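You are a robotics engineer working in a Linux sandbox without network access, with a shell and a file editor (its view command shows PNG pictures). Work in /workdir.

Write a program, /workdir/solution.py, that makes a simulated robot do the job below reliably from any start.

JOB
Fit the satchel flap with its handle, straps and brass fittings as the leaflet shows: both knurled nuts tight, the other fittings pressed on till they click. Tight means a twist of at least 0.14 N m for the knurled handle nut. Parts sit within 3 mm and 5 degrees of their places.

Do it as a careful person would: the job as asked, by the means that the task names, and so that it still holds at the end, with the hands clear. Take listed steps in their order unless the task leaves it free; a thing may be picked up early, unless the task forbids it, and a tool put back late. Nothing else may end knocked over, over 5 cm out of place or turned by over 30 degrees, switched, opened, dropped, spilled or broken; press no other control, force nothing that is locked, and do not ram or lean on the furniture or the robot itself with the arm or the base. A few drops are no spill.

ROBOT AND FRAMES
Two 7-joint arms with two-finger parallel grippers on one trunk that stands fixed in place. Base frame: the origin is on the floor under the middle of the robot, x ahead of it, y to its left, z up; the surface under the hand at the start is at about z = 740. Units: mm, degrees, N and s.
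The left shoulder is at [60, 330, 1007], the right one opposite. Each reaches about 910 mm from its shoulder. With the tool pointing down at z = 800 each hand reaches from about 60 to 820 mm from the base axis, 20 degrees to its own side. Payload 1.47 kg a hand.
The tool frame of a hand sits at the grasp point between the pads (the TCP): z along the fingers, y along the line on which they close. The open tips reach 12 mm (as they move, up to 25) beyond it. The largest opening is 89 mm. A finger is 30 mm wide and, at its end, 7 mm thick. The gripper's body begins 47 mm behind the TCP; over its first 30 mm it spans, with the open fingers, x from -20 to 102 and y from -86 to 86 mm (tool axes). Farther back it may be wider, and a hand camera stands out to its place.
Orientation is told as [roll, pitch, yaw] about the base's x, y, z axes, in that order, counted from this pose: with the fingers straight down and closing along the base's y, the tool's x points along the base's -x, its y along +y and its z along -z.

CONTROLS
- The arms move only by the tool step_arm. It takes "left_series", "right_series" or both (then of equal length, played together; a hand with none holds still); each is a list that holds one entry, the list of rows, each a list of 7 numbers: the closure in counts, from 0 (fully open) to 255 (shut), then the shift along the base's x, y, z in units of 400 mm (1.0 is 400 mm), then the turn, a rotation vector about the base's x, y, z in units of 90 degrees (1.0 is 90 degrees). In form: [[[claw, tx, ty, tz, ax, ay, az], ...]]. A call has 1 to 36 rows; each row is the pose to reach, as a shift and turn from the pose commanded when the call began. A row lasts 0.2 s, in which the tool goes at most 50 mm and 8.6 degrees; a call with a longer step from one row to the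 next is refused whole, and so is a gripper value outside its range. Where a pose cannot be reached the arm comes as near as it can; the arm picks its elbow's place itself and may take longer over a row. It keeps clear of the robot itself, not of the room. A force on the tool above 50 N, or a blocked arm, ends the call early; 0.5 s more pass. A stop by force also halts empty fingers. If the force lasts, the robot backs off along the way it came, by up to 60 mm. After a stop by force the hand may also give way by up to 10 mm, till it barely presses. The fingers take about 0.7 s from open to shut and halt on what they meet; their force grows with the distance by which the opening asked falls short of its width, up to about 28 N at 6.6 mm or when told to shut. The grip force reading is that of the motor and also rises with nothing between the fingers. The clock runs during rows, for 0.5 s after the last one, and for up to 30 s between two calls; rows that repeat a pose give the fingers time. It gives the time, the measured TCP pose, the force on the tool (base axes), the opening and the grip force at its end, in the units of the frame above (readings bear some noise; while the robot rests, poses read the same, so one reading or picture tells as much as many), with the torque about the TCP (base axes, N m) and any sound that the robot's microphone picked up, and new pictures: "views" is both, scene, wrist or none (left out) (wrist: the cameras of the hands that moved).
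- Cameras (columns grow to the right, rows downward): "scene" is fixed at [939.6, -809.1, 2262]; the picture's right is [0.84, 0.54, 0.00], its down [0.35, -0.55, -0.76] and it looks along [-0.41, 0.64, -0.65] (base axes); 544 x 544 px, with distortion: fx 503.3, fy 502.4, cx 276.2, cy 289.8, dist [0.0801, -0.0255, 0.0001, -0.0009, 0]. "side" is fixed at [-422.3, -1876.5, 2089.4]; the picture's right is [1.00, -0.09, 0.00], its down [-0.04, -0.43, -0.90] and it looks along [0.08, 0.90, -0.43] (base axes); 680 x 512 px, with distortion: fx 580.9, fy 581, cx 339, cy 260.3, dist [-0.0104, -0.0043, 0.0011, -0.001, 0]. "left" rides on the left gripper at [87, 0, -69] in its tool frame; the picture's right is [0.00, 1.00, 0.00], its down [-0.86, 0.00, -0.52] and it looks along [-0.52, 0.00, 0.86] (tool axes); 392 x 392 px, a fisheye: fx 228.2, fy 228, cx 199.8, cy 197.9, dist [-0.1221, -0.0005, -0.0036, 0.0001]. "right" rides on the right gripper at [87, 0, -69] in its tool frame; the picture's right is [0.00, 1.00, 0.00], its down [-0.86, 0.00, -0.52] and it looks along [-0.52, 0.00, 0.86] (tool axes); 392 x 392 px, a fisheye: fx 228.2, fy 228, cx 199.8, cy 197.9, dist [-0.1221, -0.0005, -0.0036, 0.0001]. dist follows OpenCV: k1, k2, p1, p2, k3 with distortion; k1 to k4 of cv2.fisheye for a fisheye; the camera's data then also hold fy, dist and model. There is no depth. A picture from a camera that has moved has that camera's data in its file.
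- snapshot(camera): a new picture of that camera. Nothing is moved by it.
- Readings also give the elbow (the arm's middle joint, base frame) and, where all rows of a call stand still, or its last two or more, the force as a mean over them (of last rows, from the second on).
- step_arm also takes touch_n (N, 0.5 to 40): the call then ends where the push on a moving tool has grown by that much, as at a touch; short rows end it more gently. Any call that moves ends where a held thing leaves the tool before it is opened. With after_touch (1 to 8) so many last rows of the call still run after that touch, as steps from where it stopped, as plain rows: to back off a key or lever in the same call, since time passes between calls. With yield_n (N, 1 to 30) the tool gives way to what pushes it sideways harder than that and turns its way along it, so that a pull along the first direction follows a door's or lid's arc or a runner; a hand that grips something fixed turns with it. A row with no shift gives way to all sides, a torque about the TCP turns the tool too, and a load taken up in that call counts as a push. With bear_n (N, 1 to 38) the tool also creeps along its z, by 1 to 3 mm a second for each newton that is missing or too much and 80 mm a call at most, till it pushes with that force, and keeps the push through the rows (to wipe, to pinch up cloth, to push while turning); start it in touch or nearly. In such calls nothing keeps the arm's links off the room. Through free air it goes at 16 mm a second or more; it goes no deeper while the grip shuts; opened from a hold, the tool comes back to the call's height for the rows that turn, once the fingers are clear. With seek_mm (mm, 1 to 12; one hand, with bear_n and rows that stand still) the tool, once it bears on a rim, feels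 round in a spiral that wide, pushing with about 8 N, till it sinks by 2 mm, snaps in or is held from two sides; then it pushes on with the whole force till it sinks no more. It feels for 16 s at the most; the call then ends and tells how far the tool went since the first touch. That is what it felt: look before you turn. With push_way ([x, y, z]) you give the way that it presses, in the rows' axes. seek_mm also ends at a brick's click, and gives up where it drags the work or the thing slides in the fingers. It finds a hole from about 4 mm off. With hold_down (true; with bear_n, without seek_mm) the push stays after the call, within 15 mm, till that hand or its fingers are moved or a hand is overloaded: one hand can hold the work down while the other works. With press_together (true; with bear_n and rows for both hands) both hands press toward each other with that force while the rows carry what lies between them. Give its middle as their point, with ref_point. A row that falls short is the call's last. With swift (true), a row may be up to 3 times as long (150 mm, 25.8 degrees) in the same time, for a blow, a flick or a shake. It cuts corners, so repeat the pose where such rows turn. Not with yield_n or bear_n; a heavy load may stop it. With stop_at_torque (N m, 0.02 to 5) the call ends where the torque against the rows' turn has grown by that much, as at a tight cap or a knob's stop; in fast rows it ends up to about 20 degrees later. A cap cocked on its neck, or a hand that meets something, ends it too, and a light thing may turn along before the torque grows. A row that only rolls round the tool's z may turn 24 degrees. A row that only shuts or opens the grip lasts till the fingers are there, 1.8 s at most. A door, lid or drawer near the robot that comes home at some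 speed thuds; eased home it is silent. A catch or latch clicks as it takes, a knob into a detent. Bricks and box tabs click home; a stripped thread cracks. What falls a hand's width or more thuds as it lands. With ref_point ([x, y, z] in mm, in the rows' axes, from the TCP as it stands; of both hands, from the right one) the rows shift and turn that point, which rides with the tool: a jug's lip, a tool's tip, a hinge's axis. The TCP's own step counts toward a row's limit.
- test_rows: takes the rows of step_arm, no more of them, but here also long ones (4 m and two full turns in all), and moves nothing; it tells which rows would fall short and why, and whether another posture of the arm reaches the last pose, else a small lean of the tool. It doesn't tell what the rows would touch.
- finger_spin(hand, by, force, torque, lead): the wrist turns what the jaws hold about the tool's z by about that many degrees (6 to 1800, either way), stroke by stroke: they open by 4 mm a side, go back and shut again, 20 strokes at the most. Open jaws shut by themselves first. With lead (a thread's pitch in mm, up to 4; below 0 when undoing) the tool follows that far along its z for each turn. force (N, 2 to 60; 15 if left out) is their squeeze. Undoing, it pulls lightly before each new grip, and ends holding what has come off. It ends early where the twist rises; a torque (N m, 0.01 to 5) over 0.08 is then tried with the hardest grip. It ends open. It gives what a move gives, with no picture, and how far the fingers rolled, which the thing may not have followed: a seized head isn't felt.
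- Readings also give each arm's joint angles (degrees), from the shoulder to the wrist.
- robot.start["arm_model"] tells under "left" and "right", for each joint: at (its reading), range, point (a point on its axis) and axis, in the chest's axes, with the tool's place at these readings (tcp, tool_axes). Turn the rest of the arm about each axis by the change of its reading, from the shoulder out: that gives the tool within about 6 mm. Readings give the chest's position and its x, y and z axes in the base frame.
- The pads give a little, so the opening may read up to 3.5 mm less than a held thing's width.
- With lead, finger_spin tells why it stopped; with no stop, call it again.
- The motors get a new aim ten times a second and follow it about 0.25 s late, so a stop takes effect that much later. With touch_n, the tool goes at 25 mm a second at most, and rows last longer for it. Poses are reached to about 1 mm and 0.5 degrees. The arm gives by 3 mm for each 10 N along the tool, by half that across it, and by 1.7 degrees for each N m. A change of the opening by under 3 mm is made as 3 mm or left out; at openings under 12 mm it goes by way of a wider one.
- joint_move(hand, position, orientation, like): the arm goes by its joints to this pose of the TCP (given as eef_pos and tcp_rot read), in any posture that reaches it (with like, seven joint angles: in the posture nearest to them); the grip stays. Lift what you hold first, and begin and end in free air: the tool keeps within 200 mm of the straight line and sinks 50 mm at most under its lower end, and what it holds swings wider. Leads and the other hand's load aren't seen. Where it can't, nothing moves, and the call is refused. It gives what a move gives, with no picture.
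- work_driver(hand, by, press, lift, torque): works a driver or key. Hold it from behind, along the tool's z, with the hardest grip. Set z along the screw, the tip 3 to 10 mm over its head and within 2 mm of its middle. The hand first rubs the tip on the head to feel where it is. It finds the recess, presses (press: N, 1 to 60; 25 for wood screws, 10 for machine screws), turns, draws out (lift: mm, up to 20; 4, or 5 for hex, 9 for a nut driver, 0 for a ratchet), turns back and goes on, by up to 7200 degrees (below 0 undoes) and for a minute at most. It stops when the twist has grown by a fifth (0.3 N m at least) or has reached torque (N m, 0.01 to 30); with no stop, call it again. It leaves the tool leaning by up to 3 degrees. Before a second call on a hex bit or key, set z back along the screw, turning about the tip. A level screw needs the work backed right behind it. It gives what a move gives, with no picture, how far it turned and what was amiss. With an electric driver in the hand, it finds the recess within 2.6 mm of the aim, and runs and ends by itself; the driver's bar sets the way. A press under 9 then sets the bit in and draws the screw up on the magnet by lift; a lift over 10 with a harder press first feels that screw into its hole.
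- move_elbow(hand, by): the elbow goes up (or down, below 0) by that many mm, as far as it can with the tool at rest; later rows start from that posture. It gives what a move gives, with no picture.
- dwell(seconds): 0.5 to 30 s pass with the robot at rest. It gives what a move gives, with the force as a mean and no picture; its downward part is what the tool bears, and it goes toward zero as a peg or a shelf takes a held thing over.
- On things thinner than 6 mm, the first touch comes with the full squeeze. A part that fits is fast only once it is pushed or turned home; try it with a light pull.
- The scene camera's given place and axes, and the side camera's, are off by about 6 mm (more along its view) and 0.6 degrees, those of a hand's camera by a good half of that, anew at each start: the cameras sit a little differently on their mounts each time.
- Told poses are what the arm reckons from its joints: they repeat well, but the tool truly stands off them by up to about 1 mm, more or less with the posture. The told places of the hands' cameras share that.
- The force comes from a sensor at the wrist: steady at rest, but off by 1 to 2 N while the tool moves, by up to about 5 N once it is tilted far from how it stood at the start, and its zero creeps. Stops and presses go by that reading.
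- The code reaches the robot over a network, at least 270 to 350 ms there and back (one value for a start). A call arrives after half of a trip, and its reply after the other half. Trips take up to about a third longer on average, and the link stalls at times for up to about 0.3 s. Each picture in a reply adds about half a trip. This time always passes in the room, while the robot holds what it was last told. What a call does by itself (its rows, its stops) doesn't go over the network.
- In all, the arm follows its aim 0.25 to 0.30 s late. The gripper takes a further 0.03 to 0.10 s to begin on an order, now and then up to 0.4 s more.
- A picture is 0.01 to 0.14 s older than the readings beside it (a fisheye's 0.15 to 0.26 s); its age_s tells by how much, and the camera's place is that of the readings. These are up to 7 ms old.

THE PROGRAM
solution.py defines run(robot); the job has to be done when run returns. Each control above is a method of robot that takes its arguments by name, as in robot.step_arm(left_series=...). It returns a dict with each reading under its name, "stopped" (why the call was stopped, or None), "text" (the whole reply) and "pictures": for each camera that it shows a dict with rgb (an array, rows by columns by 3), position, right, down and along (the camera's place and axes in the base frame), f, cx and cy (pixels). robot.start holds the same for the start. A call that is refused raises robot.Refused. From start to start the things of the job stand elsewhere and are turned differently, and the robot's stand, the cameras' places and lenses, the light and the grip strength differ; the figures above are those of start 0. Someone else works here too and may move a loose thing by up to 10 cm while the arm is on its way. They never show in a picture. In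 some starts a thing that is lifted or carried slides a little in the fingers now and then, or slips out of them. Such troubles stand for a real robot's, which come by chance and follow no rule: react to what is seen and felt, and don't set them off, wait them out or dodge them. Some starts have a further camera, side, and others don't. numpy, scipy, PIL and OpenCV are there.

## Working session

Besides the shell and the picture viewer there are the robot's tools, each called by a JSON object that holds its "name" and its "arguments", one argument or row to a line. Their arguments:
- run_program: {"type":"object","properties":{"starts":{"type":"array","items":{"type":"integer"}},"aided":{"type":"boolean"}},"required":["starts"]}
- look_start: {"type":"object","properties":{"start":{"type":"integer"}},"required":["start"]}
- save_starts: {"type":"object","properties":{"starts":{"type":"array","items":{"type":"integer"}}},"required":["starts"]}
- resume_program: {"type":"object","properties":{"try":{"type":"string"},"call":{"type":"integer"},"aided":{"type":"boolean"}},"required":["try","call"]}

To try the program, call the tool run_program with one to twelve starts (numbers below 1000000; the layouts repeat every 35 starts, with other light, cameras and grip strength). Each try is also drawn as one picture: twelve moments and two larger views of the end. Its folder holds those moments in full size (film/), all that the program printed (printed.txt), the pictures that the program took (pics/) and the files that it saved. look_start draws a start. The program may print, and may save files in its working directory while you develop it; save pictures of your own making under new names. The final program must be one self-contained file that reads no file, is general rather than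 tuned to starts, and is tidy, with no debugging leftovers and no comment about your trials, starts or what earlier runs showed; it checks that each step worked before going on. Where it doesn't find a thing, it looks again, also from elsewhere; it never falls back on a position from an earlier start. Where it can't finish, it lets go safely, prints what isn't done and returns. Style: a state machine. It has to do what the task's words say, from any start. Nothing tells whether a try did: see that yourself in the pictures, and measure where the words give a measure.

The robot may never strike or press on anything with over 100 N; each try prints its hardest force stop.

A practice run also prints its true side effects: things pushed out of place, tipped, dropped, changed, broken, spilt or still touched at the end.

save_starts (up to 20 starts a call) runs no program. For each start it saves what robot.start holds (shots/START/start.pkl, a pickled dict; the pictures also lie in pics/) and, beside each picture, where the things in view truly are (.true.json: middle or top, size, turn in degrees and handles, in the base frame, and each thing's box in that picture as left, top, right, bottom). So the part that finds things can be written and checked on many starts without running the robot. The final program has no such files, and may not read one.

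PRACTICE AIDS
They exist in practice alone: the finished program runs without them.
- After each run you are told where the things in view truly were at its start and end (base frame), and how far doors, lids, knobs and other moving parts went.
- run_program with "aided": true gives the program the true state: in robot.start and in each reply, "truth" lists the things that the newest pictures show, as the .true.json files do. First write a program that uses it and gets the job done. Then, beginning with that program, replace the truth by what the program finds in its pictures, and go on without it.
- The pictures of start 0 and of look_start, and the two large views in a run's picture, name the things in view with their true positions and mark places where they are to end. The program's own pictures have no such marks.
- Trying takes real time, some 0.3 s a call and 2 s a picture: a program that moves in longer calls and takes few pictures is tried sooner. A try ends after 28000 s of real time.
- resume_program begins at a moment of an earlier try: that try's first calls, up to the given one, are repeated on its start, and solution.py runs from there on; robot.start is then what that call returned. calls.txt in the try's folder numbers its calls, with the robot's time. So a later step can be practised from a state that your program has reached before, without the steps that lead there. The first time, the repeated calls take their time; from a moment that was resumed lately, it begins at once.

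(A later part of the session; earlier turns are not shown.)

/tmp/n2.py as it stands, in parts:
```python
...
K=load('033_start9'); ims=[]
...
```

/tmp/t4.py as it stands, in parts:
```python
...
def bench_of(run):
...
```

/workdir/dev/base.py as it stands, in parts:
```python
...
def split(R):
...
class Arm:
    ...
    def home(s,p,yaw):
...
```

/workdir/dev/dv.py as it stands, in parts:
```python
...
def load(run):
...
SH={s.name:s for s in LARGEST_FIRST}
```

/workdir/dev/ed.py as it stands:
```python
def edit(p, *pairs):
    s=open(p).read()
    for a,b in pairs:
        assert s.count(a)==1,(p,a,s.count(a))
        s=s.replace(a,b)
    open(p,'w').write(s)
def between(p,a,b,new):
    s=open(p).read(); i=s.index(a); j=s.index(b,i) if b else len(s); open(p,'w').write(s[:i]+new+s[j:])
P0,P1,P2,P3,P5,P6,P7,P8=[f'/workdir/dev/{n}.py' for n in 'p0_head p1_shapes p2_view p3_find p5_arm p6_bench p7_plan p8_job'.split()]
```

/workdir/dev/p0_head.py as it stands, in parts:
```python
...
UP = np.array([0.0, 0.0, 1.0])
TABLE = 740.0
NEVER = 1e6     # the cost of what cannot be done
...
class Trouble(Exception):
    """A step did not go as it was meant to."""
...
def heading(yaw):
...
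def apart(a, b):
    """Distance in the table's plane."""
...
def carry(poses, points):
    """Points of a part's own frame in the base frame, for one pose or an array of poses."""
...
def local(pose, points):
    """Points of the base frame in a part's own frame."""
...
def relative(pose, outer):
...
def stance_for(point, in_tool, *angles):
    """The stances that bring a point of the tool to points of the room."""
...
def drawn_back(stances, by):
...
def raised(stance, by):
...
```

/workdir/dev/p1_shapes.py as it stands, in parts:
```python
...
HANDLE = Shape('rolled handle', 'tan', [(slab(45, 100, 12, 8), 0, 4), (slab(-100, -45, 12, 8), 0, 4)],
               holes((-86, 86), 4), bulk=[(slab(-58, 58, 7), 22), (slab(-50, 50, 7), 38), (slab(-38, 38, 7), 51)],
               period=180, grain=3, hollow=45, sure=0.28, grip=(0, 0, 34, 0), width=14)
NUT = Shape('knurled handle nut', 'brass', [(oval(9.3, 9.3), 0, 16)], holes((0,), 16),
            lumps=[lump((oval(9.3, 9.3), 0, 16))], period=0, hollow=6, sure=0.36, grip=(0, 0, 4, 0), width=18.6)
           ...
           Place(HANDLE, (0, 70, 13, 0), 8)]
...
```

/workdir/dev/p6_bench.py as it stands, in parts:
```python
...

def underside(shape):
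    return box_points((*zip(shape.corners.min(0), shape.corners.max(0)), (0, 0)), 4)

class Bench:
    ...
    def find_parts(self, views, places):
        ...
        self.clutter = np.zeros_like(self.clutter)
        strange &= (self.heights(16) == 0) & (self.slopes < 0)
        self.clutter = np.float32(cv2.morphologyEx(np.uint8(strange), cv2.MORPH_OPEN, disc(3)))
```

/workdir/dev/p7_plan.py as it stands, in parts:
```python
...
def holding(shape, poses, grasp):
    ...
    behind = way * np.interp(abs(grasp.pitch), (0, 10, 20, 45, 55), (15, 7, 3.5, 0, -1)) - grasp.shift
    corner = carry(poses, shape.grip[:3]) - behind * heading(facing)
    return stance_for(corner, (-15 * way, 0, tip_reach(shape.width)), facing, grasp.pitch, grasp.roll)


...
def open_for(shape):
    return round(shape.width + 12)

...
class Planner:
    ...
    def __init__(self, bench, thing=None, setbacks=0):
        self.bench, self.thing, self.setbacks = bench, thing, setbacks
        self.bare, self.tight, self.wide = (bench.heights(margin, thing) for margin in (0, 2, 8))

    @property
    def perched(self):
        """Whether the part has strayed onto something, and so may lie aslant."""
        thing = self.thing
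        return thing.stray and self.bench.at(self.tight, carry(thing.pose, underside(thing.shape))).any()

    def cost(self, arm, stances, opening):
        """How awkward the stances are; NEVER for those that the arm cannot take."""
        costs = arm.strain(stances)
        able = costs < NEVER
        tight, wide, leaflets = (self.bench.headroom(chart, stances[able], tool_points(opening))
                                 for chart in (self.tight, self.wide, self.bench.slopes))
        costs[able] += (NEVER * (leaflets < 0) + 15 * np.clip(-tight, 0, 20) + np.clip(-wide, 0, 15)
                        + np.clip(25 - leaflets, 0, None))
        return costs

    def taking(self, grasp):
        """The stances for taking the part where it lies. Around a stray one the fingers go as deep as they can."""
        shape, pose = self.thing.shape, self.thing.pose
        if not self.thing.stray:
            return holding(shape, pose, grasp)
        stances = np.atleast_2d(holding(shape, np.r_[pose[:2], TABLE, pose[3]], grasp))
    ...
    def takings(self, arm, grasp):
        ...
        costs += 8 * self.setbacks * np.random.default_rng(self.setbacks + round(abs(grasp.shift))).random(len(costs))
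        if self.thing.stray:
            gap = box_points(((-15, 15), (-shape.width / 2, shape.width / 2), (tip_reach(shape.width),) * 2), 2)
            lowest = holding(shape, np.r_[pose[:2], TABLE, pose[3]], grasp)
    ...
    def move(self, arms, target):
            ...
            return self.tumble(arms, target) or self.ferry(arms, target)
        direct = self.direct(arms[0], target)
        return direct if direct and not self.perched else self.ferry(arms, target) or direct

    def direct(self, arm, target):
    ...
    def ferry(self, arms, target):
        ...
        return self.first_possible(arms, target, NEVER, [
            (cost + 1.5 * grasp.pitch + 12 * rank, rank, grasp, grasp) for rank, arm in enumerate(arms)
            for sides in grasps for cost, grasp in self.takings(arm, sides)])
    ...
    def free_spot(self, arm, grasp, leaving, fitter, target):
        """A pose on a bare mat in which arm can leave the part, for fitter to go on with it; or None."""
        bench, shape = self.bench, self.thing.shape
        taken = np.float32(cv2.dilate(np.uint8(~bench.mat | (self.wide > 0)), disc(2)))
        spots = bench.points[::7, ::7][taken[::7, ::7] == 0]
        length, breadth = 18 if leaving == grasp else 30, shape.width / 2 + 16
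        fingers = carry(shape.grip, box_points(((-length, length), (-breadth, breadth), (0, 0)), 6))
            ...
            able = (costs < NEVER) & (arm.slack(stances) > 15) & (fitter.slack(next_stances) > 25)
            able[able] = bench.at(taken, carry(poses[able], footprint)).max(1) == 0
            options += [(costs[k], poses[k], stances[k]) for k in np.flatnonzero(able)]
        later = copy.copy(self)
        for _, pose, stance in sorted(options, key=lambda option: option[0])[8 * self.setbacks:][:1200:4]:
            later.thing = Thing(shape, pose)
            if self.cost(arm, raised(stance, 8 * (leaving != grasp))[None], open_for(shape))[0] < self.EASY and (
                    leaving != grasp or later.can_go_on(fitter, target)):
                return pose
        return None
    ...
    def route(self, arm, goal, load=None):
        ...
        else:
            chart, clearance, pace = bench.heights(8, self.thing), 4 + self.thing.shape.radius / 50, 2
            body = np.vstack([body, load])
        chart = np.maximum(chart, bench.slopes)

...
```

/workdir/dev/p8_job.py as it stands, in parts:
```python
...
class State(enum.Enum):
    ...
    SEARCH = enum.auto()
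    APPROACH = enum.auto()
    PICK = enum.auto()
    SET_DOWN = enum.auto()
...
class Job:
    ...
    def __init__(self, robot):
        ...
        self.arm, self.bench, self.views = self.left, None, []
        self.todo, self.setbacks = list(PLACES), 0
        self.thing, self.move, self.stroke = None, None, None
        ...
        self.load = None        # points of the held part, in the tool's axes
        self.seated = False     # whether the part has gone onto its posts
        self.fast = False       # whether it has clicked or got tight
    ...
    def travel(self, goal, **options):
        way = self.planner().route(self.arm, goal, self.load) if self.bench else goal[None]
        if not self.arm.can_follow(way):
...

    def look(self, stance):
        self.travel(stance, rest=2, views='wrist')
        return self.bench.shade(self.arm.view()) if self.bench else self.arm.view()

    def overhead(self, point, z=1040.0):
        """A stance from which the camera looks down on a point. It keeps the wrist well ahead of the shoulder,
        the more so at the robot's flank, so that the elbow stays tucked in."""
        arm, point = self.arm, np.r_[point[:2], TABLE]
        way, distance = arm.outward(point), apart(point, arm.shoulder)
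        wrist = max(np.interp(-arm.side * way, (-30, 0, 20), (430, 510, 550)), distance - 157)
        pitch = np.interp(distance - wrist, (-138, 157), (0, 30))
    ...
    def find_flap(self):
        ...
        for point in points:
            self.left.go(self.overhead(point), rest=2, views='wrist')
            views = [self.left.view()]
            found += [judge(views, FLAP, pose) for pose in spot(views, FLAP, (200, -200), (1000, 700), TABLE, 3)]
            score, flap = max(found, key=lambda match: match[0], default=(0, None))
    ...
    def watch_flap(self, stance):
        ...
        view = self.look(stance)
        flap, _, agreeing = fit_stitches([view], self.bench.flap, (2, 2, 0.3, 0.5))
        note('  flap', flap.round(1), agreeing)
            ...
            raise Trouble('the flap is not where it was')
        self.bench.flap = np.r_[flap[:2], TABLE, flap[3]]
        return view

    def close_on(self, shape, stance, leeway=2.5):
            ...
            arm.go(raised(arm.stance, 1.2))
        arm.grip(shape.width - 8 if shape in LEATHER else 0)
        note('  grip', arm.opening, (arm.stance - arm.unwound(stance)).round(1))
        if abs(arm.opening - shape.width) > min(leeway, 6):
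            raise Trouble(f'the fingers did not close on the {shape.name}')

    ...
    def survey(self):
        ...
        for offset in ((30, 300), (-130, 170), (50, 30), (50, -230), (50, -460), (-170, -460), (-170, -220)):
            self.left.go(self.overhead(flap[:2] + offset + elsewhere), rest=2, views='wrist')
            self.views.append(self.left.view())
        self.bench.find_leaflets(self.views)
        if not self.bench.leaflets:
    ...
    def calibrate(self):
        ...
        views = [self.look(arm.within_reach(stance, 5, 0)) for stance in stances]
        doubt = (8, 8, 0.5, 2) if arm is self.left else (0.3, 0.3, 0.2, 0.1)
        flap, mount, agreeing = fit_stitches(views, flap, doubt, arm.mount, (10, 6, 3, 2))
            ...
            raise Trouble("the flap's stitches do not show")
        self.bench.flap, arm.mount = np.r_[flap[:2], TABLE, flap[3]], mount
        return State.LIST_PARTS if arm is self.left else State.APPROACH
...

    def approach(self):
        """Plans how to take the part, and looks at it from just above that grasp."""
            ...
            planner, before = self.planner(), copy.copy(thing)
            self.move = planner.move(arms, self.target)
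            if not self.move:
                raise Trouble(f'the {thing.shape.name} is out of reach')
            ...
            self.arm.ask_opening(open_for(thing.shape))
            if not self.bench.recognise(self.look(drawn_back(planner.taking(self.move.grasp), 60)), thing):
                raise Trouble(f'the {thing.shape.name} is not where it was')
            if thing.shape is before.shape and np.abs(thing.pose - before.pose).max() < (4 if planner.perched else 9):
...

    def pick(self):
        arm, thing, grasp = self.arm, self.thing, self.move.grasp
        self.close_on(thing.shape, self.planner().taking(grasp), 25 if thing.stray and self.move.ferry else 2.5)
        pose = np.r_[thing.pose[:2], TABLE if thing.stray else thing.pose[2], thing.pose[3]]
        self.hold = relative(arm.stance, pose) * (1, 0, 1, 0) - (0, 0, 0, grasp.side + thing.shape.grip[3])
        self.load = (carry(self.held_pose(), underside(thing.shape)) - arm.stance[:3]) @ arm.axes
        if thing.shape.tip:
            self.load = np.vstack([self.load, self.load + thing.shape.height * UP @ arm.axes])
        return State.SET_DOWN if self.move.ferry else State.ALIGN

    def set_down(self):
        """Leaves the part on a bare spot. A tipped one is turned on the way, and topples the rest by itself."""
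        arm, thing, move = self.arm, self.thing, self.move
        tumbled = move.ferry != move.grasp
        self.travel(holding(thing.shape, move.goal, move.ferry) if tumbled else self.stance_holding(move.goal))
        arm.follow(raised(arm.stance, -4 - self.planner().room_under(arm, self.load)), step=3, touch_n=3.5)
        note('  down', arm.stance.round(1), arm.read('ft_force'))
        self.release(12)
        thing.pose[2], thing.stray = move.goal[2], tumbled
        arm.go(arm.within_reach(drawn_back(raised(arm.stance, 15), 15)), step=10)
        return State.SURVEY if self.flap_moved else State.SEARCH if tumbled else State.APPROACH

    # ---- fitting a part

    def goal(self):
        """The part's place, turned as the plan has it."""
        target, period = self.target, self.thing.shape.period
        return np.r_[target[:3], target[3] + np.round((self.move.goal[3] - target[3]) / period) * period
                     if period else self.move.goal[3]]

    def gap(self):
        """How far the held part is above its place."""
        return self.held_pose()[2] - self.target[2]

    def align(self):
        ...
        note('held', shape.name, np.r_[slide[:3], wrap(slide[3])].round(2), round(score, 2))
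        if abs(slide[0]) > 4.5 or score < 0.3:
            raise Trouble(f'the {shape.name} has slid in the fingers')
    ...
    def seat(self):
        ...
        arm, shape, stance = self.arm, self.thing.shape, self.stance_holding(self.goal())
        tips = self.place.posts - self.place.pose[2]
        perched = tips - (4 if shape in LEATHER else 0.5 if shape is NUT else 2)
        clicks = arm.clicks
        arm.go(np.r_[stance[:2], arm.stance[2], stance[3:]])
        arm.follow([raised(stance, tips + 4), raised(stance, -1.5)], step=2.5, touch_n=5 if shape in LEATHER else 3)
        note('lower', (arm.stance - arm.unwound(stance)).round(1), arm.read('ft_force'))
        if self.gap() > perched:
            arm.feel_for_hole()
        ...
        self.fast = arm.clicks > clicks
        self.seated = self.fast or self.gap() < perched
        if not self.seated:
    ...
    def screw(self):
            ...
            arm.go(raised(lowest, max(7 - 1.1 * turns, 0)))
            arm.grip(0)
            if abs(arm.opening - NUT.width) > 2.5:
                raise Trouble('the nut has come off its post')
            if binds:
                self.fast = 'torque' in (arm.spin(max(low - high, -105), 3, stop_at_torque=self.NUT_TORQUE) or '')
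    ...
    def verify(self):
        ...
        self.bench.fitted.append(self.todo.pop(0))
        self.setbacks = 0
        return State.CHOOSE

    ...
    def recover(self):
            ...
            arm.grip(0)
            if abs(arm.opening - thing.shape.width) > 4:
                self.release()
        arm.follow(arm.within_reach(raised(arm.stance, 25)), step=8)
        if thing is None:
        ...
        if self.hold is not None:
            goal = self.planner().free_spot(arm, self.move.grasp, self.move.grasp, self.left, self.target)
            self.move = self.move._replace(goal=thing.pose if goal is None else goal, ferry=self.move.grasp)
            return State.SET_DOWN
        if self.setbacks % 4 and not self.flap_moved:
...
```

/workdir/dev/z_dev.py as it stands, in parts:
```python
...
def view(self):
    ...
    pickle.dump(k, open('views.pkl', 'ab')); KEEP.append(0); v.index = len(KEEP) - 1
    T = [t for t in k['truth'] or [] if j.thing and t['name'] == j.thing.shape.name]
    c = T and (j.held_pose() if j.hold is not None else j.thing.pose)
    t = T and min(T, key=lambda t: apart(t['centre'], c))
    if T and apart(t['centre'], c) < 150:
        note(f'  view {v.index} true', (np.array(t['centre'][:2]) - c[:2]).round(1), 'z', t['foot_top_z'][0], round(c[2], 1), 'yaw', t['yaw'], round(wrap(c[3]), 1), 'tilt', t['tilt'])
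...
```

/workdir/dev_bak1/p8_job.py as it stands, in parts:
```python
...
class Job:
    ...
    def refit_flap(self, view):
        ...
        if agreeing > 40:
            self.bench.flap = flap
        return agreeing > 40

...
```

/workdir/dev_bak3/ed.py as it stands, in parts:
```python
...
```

```bash
cd /workdir; cat > /tmp/e2.py <<'E'
exec(open('/workdir/dev/ed.py').read())
edit(P6,("""def underside(shape):
    return box_points((*zip(shape.corners.min(0), shape.corners.max(0)), (0, 0)), 4)""",
"""def underside(shape, margin=0.0):
    return box_points((*zip(shape.corners.min(0) - margin, shape.corners.max(0) + margin), (0, 0)), 4)"""),
("""        strange &= (self.heights(16) == 0) & (self.slopes < 0)
""","""        self.mat |= (self.heights(12) > 0) & (self.inside > 10)
        strange &= (self.heights(16) == 0) & (self.slopes < 0)
"""))
edit(P7,("""    corner = carry(poses, shape.grip[:3]) - behind * heading(facing)
    return stance_for(corner, (-15 * way, 0, tip_reach(shape.width)), facing, grasp.pitch, grasp.roll)
""","""    pivot = 7.0 if grasp.roll else 0.0
    corner = carry(poses, shape.grip[:3] + pivot * UP) - behind * heading(facing)
    return stance_for(corner, (-15 * way, 0, tip_reach(shape.width) - pivot), facing, grasp.pitch, grasp.roll)
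"""),
("return round(shape.width + 12)","return round(shape.width + (24 if shape.upright is HANDLE else 12))"))
between(P7,"        self.bare, self.tight","    def cost(",'''        self.bare, self.tight, self.wide = (bench.heights(margin, thing) for margin in (0, 2, 8))
        self.taken = cv2.dilate(np.uint8(~bench.mat | (self.wide > 0)), disc(2))

    @property
    def perched(self):
        """Whether the part has strayed onto something or against it, and so may lie aslant."""
        thing = self.thing
        return thing.stray and self.bench.at(self.taken, carry(thing.pose, underside(thing.shape, 4))).any()

    def portraits(self, arm):
        """Stances for looking closely at a stray brass part from three sides; None if that is not to be done."""
        thing, swings = self.thing, np.array([-110, 0, 110])
        stances = stance_for(np.r_[thing.pose[:2], TABLE + 46], (0, 0, 0), arm.outward(thing.pose) + swings, 0, 0)
        fit = thing.stray and thing.shape.lumps and not self.perched and arm.strain(stances).max() < NEVER
        return stances if fit else None

    def propped_side(self, stance):
        """On which side of the fingers the highest thing by a stray strip stands: 1 for right, -1 for left."""
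        points = carry(self.thing.pose, underside(self.thing.shape, 8))
        weights = self.bench.at(self.bare, points) ** 4
        return -1 if weights @ local(stance[:4], points)[:, 1] > 0 else 1

''')
edit(P7,("""        direct = self.direct(arms[0], target)
        return direct if direct and not self.perched else self.ferry(arms, target) or direct
""","""        direct, doubtful = self.direct(arms[0], target), self.perched or self.thing.stray and self.thing.shape.lumps
        return direct if direct and not doubtful else self.ferry(arms, target) or direct
"""),
("""        if self.thing.stray:
            grasps +=""","""        if shape is HANDLE:
            grasps += [Grasp(shape.sides, roll=roll) for roll in (-28, -18, 18, 28)]
        if self.thing.stray:
            grasps +="""),
("(cost + 1.5 * grasp.pitch + 12 * rank,","(cost + 1.5 * grasp.pitch + 0.5 * abs(grasp.roll) + 12 * rank,"),
("""        \"\"\"A pose on a bare mat in which arm can leave the part, for fitter to go on with it; or None.\"\"\"
        bench, shape = self.bench, self.thing.shape
        taken = np.float32(cv2.dilate(np.uint8(~bench.mat | (self.wide > 0)), disc(2)))
        spots = bench.points[::7, ::7][taken[::7, ::7] == 0]
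""","""        \"\"\"A pose in which arm can leave the part, for fitter to go on with it; or None. It is on a bare mat,
        or else where such a part lay on its rack.\"\"\"
        bench, shape = self.bench, self.thing.shape
        spots = bench.points[::7, ::7][self.taken[::7, ::7] == 0]
"""),
("bench.at(taken, carry","bench.at(self.taken, carry"),
("""            options += [(costs[k], poses[k], stances[k]) for k in np.flatnonzero(able)]
        later = copy.copy(self)
        for _, pose, stance in sorted(options, key=lambda option: option[0])[8 * self.setbacks:][:1200:4]:
            later.thing = Thing(shape, pose)
            if self.cost(arm, raised(stance, 8 * (leaving != grasp))[None], open_for(shape))[0] < self.EASY and (
                    leaving != grasp or later.can_go_on(fitter, target)):
""","""            options += [(costs[k], poses[k]) for k in np.flatnonzero(able)]
        poses = [pose for _, pose in sorted(options, key=lambda option: option[0])][8 * self.setbacks:][:1200:4]
        poses += [pose for home in bench.homes if home.shape is shape in RACKED and not bench.clashes(home, self.thing)
                  for pose in turned(home.pose, (0, 180))]
        later = copy.copy(self)
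        for pose in poses:
            later.thing, stance = Thing(shape, pose), raised(holding(shape, pose, leaving), 8 * (leaving != grasp))
            if self.cost(arm, stance[None], open_for(shape))[0] < self.EASY and (
                    leaving != grasp or later.can_go_on(fitter, target)):
"""),
("""            chart, clearance, pace = bench.heights(8, self.thing), 4 + self.thing.shape.radius / 50, 2
            body = np.vstack([body, load])
""","""            chart, shape, body = bench.heights(8, self.thing), self.thing.shape, np.vstack([body, load])
            clearance, pace = max(4 + shape.radius / 50, 0.65 * (shape.height - shape.grip[2])), 2
"""))
# ---- job
edit(P8,("    APPROACH = enum.auto()\n","    INSPECT = enum.auto()\n    APPROACH = enum.auto()\n"),
("self.todo, self.setbacks = list(PLACES), 0","self.todo, self.setbacks, self.ferries = list(PLACES), 0, 0"),
("""    def look(self, stance):
        self.travel(stance, rest=2, views='wrist')
        return self.bench.shade(self.arm.view()) if self.bench else self.arm.view()
""","""    def look(self, stance):
        self.travel(stance, rest=2, views='wrist')
        return self.bench.shade(self.arm.view())

    def look_down(self, point):
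        \"\"\"A picture from high above a point, or from as near to there as the arm comes.\"\"\"
        if self.arm.follow(self.overhead(point), rest=2, views='wrist'):
            raise Trouble(self.arm.reply['stopped'])
        return self.arm.view()
"""),
("way = self.planner().route(self.arm, goal, self.load) if self.bench else goal[None]","way = self.planner().route(self.arm, goal, self.load)"),
("""            self.left.go(self.overhead(point), rest=2, views='wrist')
            views = [self.left.view()]
""","""            views = [self.look_down(point)]
"""),
("""            self.left.go(self.overhead(flap[:2] + offset + elsewhere), rest=2, views='wrist')
            self.views.append(self.left.view())
""","""            self.views.append(self.look_down(flap[:2] + offset + elsewhere))
"""),
("(2, 2, 0.3, 0.5))","(2, 2, 0.5))"),
("self.bench.flap = np.r_[flap[:2], TABLE, flap[3]]\n        return view","self.bench.flap = flap\n        return view"),
("(8, 8, 0.5, 2) if arm is self.left else (0.3, 0.3, 0.2, 0.1)","(8, 8, 2) if arm is self.left else (0.3, 0.3, 0.1)"),
("self.bench.flap, arm.mount = np.r_[flap[:2], TABLE, flap[3]], mount","self.bench.flap, arm.mount = flap, mount"),
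("""        arm.grip(shape.width - 8 if shape in LEATHER else 0)
        note('  grip', arm.opening, (arm.stance - arm.unwound(stance)).round(1))
        if abs(arm.opening - shape.width) > min(leeway, 6):
""","""        arm.grip(0)
        note('  grip', arm.opening, (arm.stance - arm.unwound(stance)).round(1))
        if not max(shape.width - leeway, 2.5) < arm.opening < shape.width + min(leeway, 8):
"""),
("""    def approach(self):""",'''    def inspect(self):
        """Tells from three sides how a stray brass part lies."""
        thing = self.thing
        self.use(self.left)
        self.left.ask_opening(89)
        views = [self.look(stance) for stance in self.planner().portraits(self.left)]
        (thing.shape, thing.pose), thing.stray = fit_posture(views, thing.shape, thing.pose), False
        note('  posture', thing.shape.tip, thing.pose.round(1))
        return State.APPROACH

    def approach(self):'''),
("""            self.move = planner.move(arms, self.target)
""","""            if planner.portraits(self.left) is not None:
                return State.INSPECT
            self.move = planner.move(arms, self.target)
"""),
("""            if not self.bench.recognise(self.look(drawn_back(planner.taking(self.move.grasp), 60)), thing):
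""","""            view = self.look(drawn_back(planner.taking(self.move.grasp), 60))
            if not (thing.shape.tip and thing.shape.lumps or self.bench.recognise(view, thing)):
"""))
between(P8,"    def pick(self):","    # ---- fitting",'''    def pick(self):
        arm, thing, grasp, planner = self.arm, self.thing, self.move.grasp, self.planner()
        self.close_on(thing.shape, planner.taking(grasp), 25 if thing.stray and self.move.ferry else 2.5)
        pose = np.r_[thing.pose[:2], TABLE if thing.stray else thing.pose[2], thing.pose[3]]
        self.hold = np.r_[relative(arm.stance, pose)[:3] * (1, bool(grasp.roll), 1), -grasp.side - thing.shape.grip[3]]
        self.load = (carry(self.held_pose(), underside(thing.shape)) - arm.stance[:3]) @ arm.axes
        if thing.shape.tip:
            self.load = np.vstack([self.load, self.load + thing.shape.height * UP @ arm.axes])
        self.propped = planner.propped_side(arm.stance)
        return State.SET_DOWN if self.move.ferry else State.ALIGN

    def set_down(self):
        """Leaves the part on a bare spot. A tipped one is turned on the way, and topples the rest by itself;
        so does a strip that leant on something and has come to stand on its edge between the fingers."""
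        arm, thing, move, shape = self.arm, self.thing, self.move, self.thing.shape
        self.travel(holding(shape, move.goal, move.ferry))
        if shape in RACKED and arm.opening < 10 and not move.ferry.roll:
            self.plan_set_down(move.grasp._replace(roll=50 * self.propped))
            return State.SET_DOWN
        arm.follow(raised(arm.stance, -4 - self.planner().room_under(arm, self.load)), step=3, touch_n=3.5)
        note('  down', arm.stance.round(1), arm.read('ft_force'), arm.opening)
        self.release(open_for(shape) - shape.width)
        arm.go(arm.within_reach(drawn_back(raised(arm.stance, 15), 15)), step=10)
        thing.pose, self.ferries = move.goal.copy(), self.ferries + 1
        thing.stray = bool(move.ferry != move.grasp or shape.tip or thing.stray and shape.lumps)
        if self.ferries > self.PATIENCE:
            raise Trouble(f'the {shape.name} does not come to lie well')
        return State.SURVEY if self.flap_moved else State.SEARCH if thing.stray else State.APPROACH

    def plan_set_down(self, leaving):
        goal = self.planner().free_spot(self.arm, self.move.grasp, leaving, self.left, self.target)
        self.move = self.move._replace(goal=self.thing.pose if goal is None else goal, ferry=leaving)

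''')
edit(P8,("""        self.seated = False     # whether the part has gone""","""        self.propped = 1        # on which side of the fingers it leant on something, if so
        self.seated = False     # whether the part has gone"""),
("if abs(slide[0]) > 4.5 or score < 0.3:","if abs(slide[0]) > (4.5 if shape in RACKED else 2.8) or score < shape.sure:"),
("""        tips = self.place.posts - self.place.pose[2]
        perched = tips - (4 if shape in LEATHER else 0.5 if shape is NUT else 2)
        clicks = arm.clicks
""","""        entry, clicks = self.place.entry, arm.clicks
"""),
("raised(stance, tips + 4)","raised(stance, entry + 8)"),
("if self.gap() > perched:","if self.gap() >= entry:"),
("self.gap() < perched","self.gap() < entry"),
("        self.setbacks = 0\n        return State.CHOOSE","        self.setbacks = self.ferries = 0\n        return State.CHOOSE"),
("""            if abs(arm.opening - thing.shape.width) > 4:
                self.release()
""","""            if arm.opening < 2.5:
                self.release()
                self.seated = not self.move.ferry and apart(thing.pose, self.target) < 5
"""),
("""            goal = self.planner().free_spot(arm, self.move.grasp, self.move.grasp, self.left, self.target)
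            self.move = self.move._replace(goal=thing.pose if goal is None else goal, ferry=self.move.grasp)
""","""            self.load = np.vstack([self.load, self.load - 6 * UP @ arm.axes])
            self.plan_set_down(self.move.ferry or self.move.grasp)
"""))
E
python3 /tmp/e2.py; python3 - <<'E'
exec(open('/workdir/dev/ed.py').read())
edit('/workdir/dev/z_dev.py',("T = [t for t in k['truth'] or [] if j.thing and t['name'] == j.thing.shape.name]","T = [t for t in k['truth'] or [] if j.thing and t['name'] == j.thing.shape.name and j.now not in ('survey', 'calibrate')]"),
("if T and apart(t['centre'], c) < 150:","if T and apart(t['centre'], c) < (150 if j.thing.shape.upright is not CAP else 25):"))
E
cat > /tmp/n6.py <<'E'
exec(open('/tmp/t4.py').read())
note=lambda *a: None
for run in sys.argv[1:]:
    t0=time.time(); b=bench_of(run); K=load(run)
    T={(t['name'],*t['centre'][:2]) for k in K[:14] for t in k['truth'] or [] if t['name'] in SH}
    err=lambda th: min([apart(t[1:],th.pose) for t in T if t[0]==th.shape.name],default=99)
    print(run,len(b.loose),round(time.time()-t0),' '.join(f"{t.shape.name.split()[-1]}{t.shape.tip or ''}:{t.score:.2f}/{err(t):.0f}" for t in b.loose if t.shape.upright in LEATHER))
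E
python3 /tmp/n6.py 033_start2 033_start5 033_start7 033_start9 033_start11 033_start18 028_start0 028_start1; grep -h '  parts' runs/033_*/log.txt | sed 's/([^)]*)//g; s/frame.*//' | awk '!s[$0]++' | head -3; python3 /tmp/n2.py | grep -v warm
```

```text
033_start2 18 38 bar:0.31/1 handle:0.47/3 strap:0.42/2 strap:0.40/2 tab:0.48/1 tab:0.46/1
033_start5 17 45 bar:0.28/1 handle:0.48/1 strap:0.42/1 strap:0.42/0 tab:0.45/1 tab:0.44/1
033_start7 18 43 bar:0.26/1 handle:0.45/0 strap:0.41/1 strap:0.41/1 tab:0.44/2 tab:0.43/1
033_start9 18 38 bar:0.26/2 handle:0.35/2 strap:0.36/1 strap:0.30/3 tab:0.40/0 tab:0.39/1
033_start11 18 40 bar:0.33/1 handle:0.41/1 strap:0.43/1 strap:0.41/1 tab:0.46/2 tab:0.44/2
033_start18 18 33 bar:0.32/1 handle:0.41/1 strap:0.42/2 strap:0.34/4 tab:0.48/2 tab:0.48/2
028_start0 18 34 bar:0.28/0 handle:0.38/1 strap:0.42/1 strap:0.33/4 tab:0.41/2 tab:0.41/1
028_start1 18 39 bar:0.34/1 handle:0.49/1 strap:0.46/0 strap:0.40/4 tab:0.51/2 tab:0.49/1
  parts bar:0.33 handle:0.38 strap:0.45 strap:0.42 tab:0.44 tab:0.43 
  parts bar:0.32 handle:0.41 strap:0.48 strap:0.38 tab:0.47 tab:0.46 
  parts bar:0.31 handle:0.44 strap:0.43 strap:0.42 tab:0.48 tab:0.42 
20 745 [382.2 260.1 745.   96.3] 0.48 [0.82]
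20 747 [384.3 260.5 747.   96.2] 0.48 [0.81]
21 745 [381.4 258.7 745.   95.8] 0.57 [0.87]
21 747 [381.5 258.1 747.   96. ] 0.57 [0.86]
23 745 [381.5 258.1 745.   96. ] 0.54 [0.79]
23 747 [381.7 257.  747.   96. ] 0.56 [0.79]
[0.9  0.99 1.13]
```

```bash
cd /workdir; ls; ls dev; wc -l dev/p[0-9]_*.py; cat dev/mk.sh
```

```text
dev
dev_bak1
dev_bak2
dev_bak3
pics
runs
shots
solution.py
start0
base.py
cal5.pkl
calib0.py
cam.py
col.py
crop.py
dv.py
e1.py
e10.py
e11.py
e12.py
e2.py
e3.py
e4.py
e5.py
e6.py
e7.py
e8.py
e9.py
ed.py
kin.py
lay.py
lg.sh
lr.py
mk.sh
mont.py
old
p0_head.py
p1_shapes.py
p2_view.py
p3_find.py
p5_arm.py
p6_bench.py
p7_plan.py
p8_job.py
pr.sh
prep.py
s1.py
s2.py
stats.py
sv.py
t1.py
v1.py
v2.py
v3.py
x1.py
x2.py
x_lib.py
xlib.py
z_dev.py
  109 dev/p0_head.py
  188 dev/p1_shapes.py
  126 dev/p2_view.py
  196 dev/p3_find.py
  207 dev/p5_arm.py
  175 dev/p6_bench.py
  232 dev/p7_plan.py
  469 dev/p8_job.py
 1702 total
#!/bin/bash
# mk.sh [run call [experiment file]]
cd /workdir; cat dev/p[0-9]_*.py dev/z_dev.py > solution.py
[ -n "$1" ] && echo "RESUME = ('$1', $2)" >> solution.py
[ -n "$3" ] && cat $3 >> solution.py
python3 -m py_compile solution.py && rm -rf __pycache__
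```

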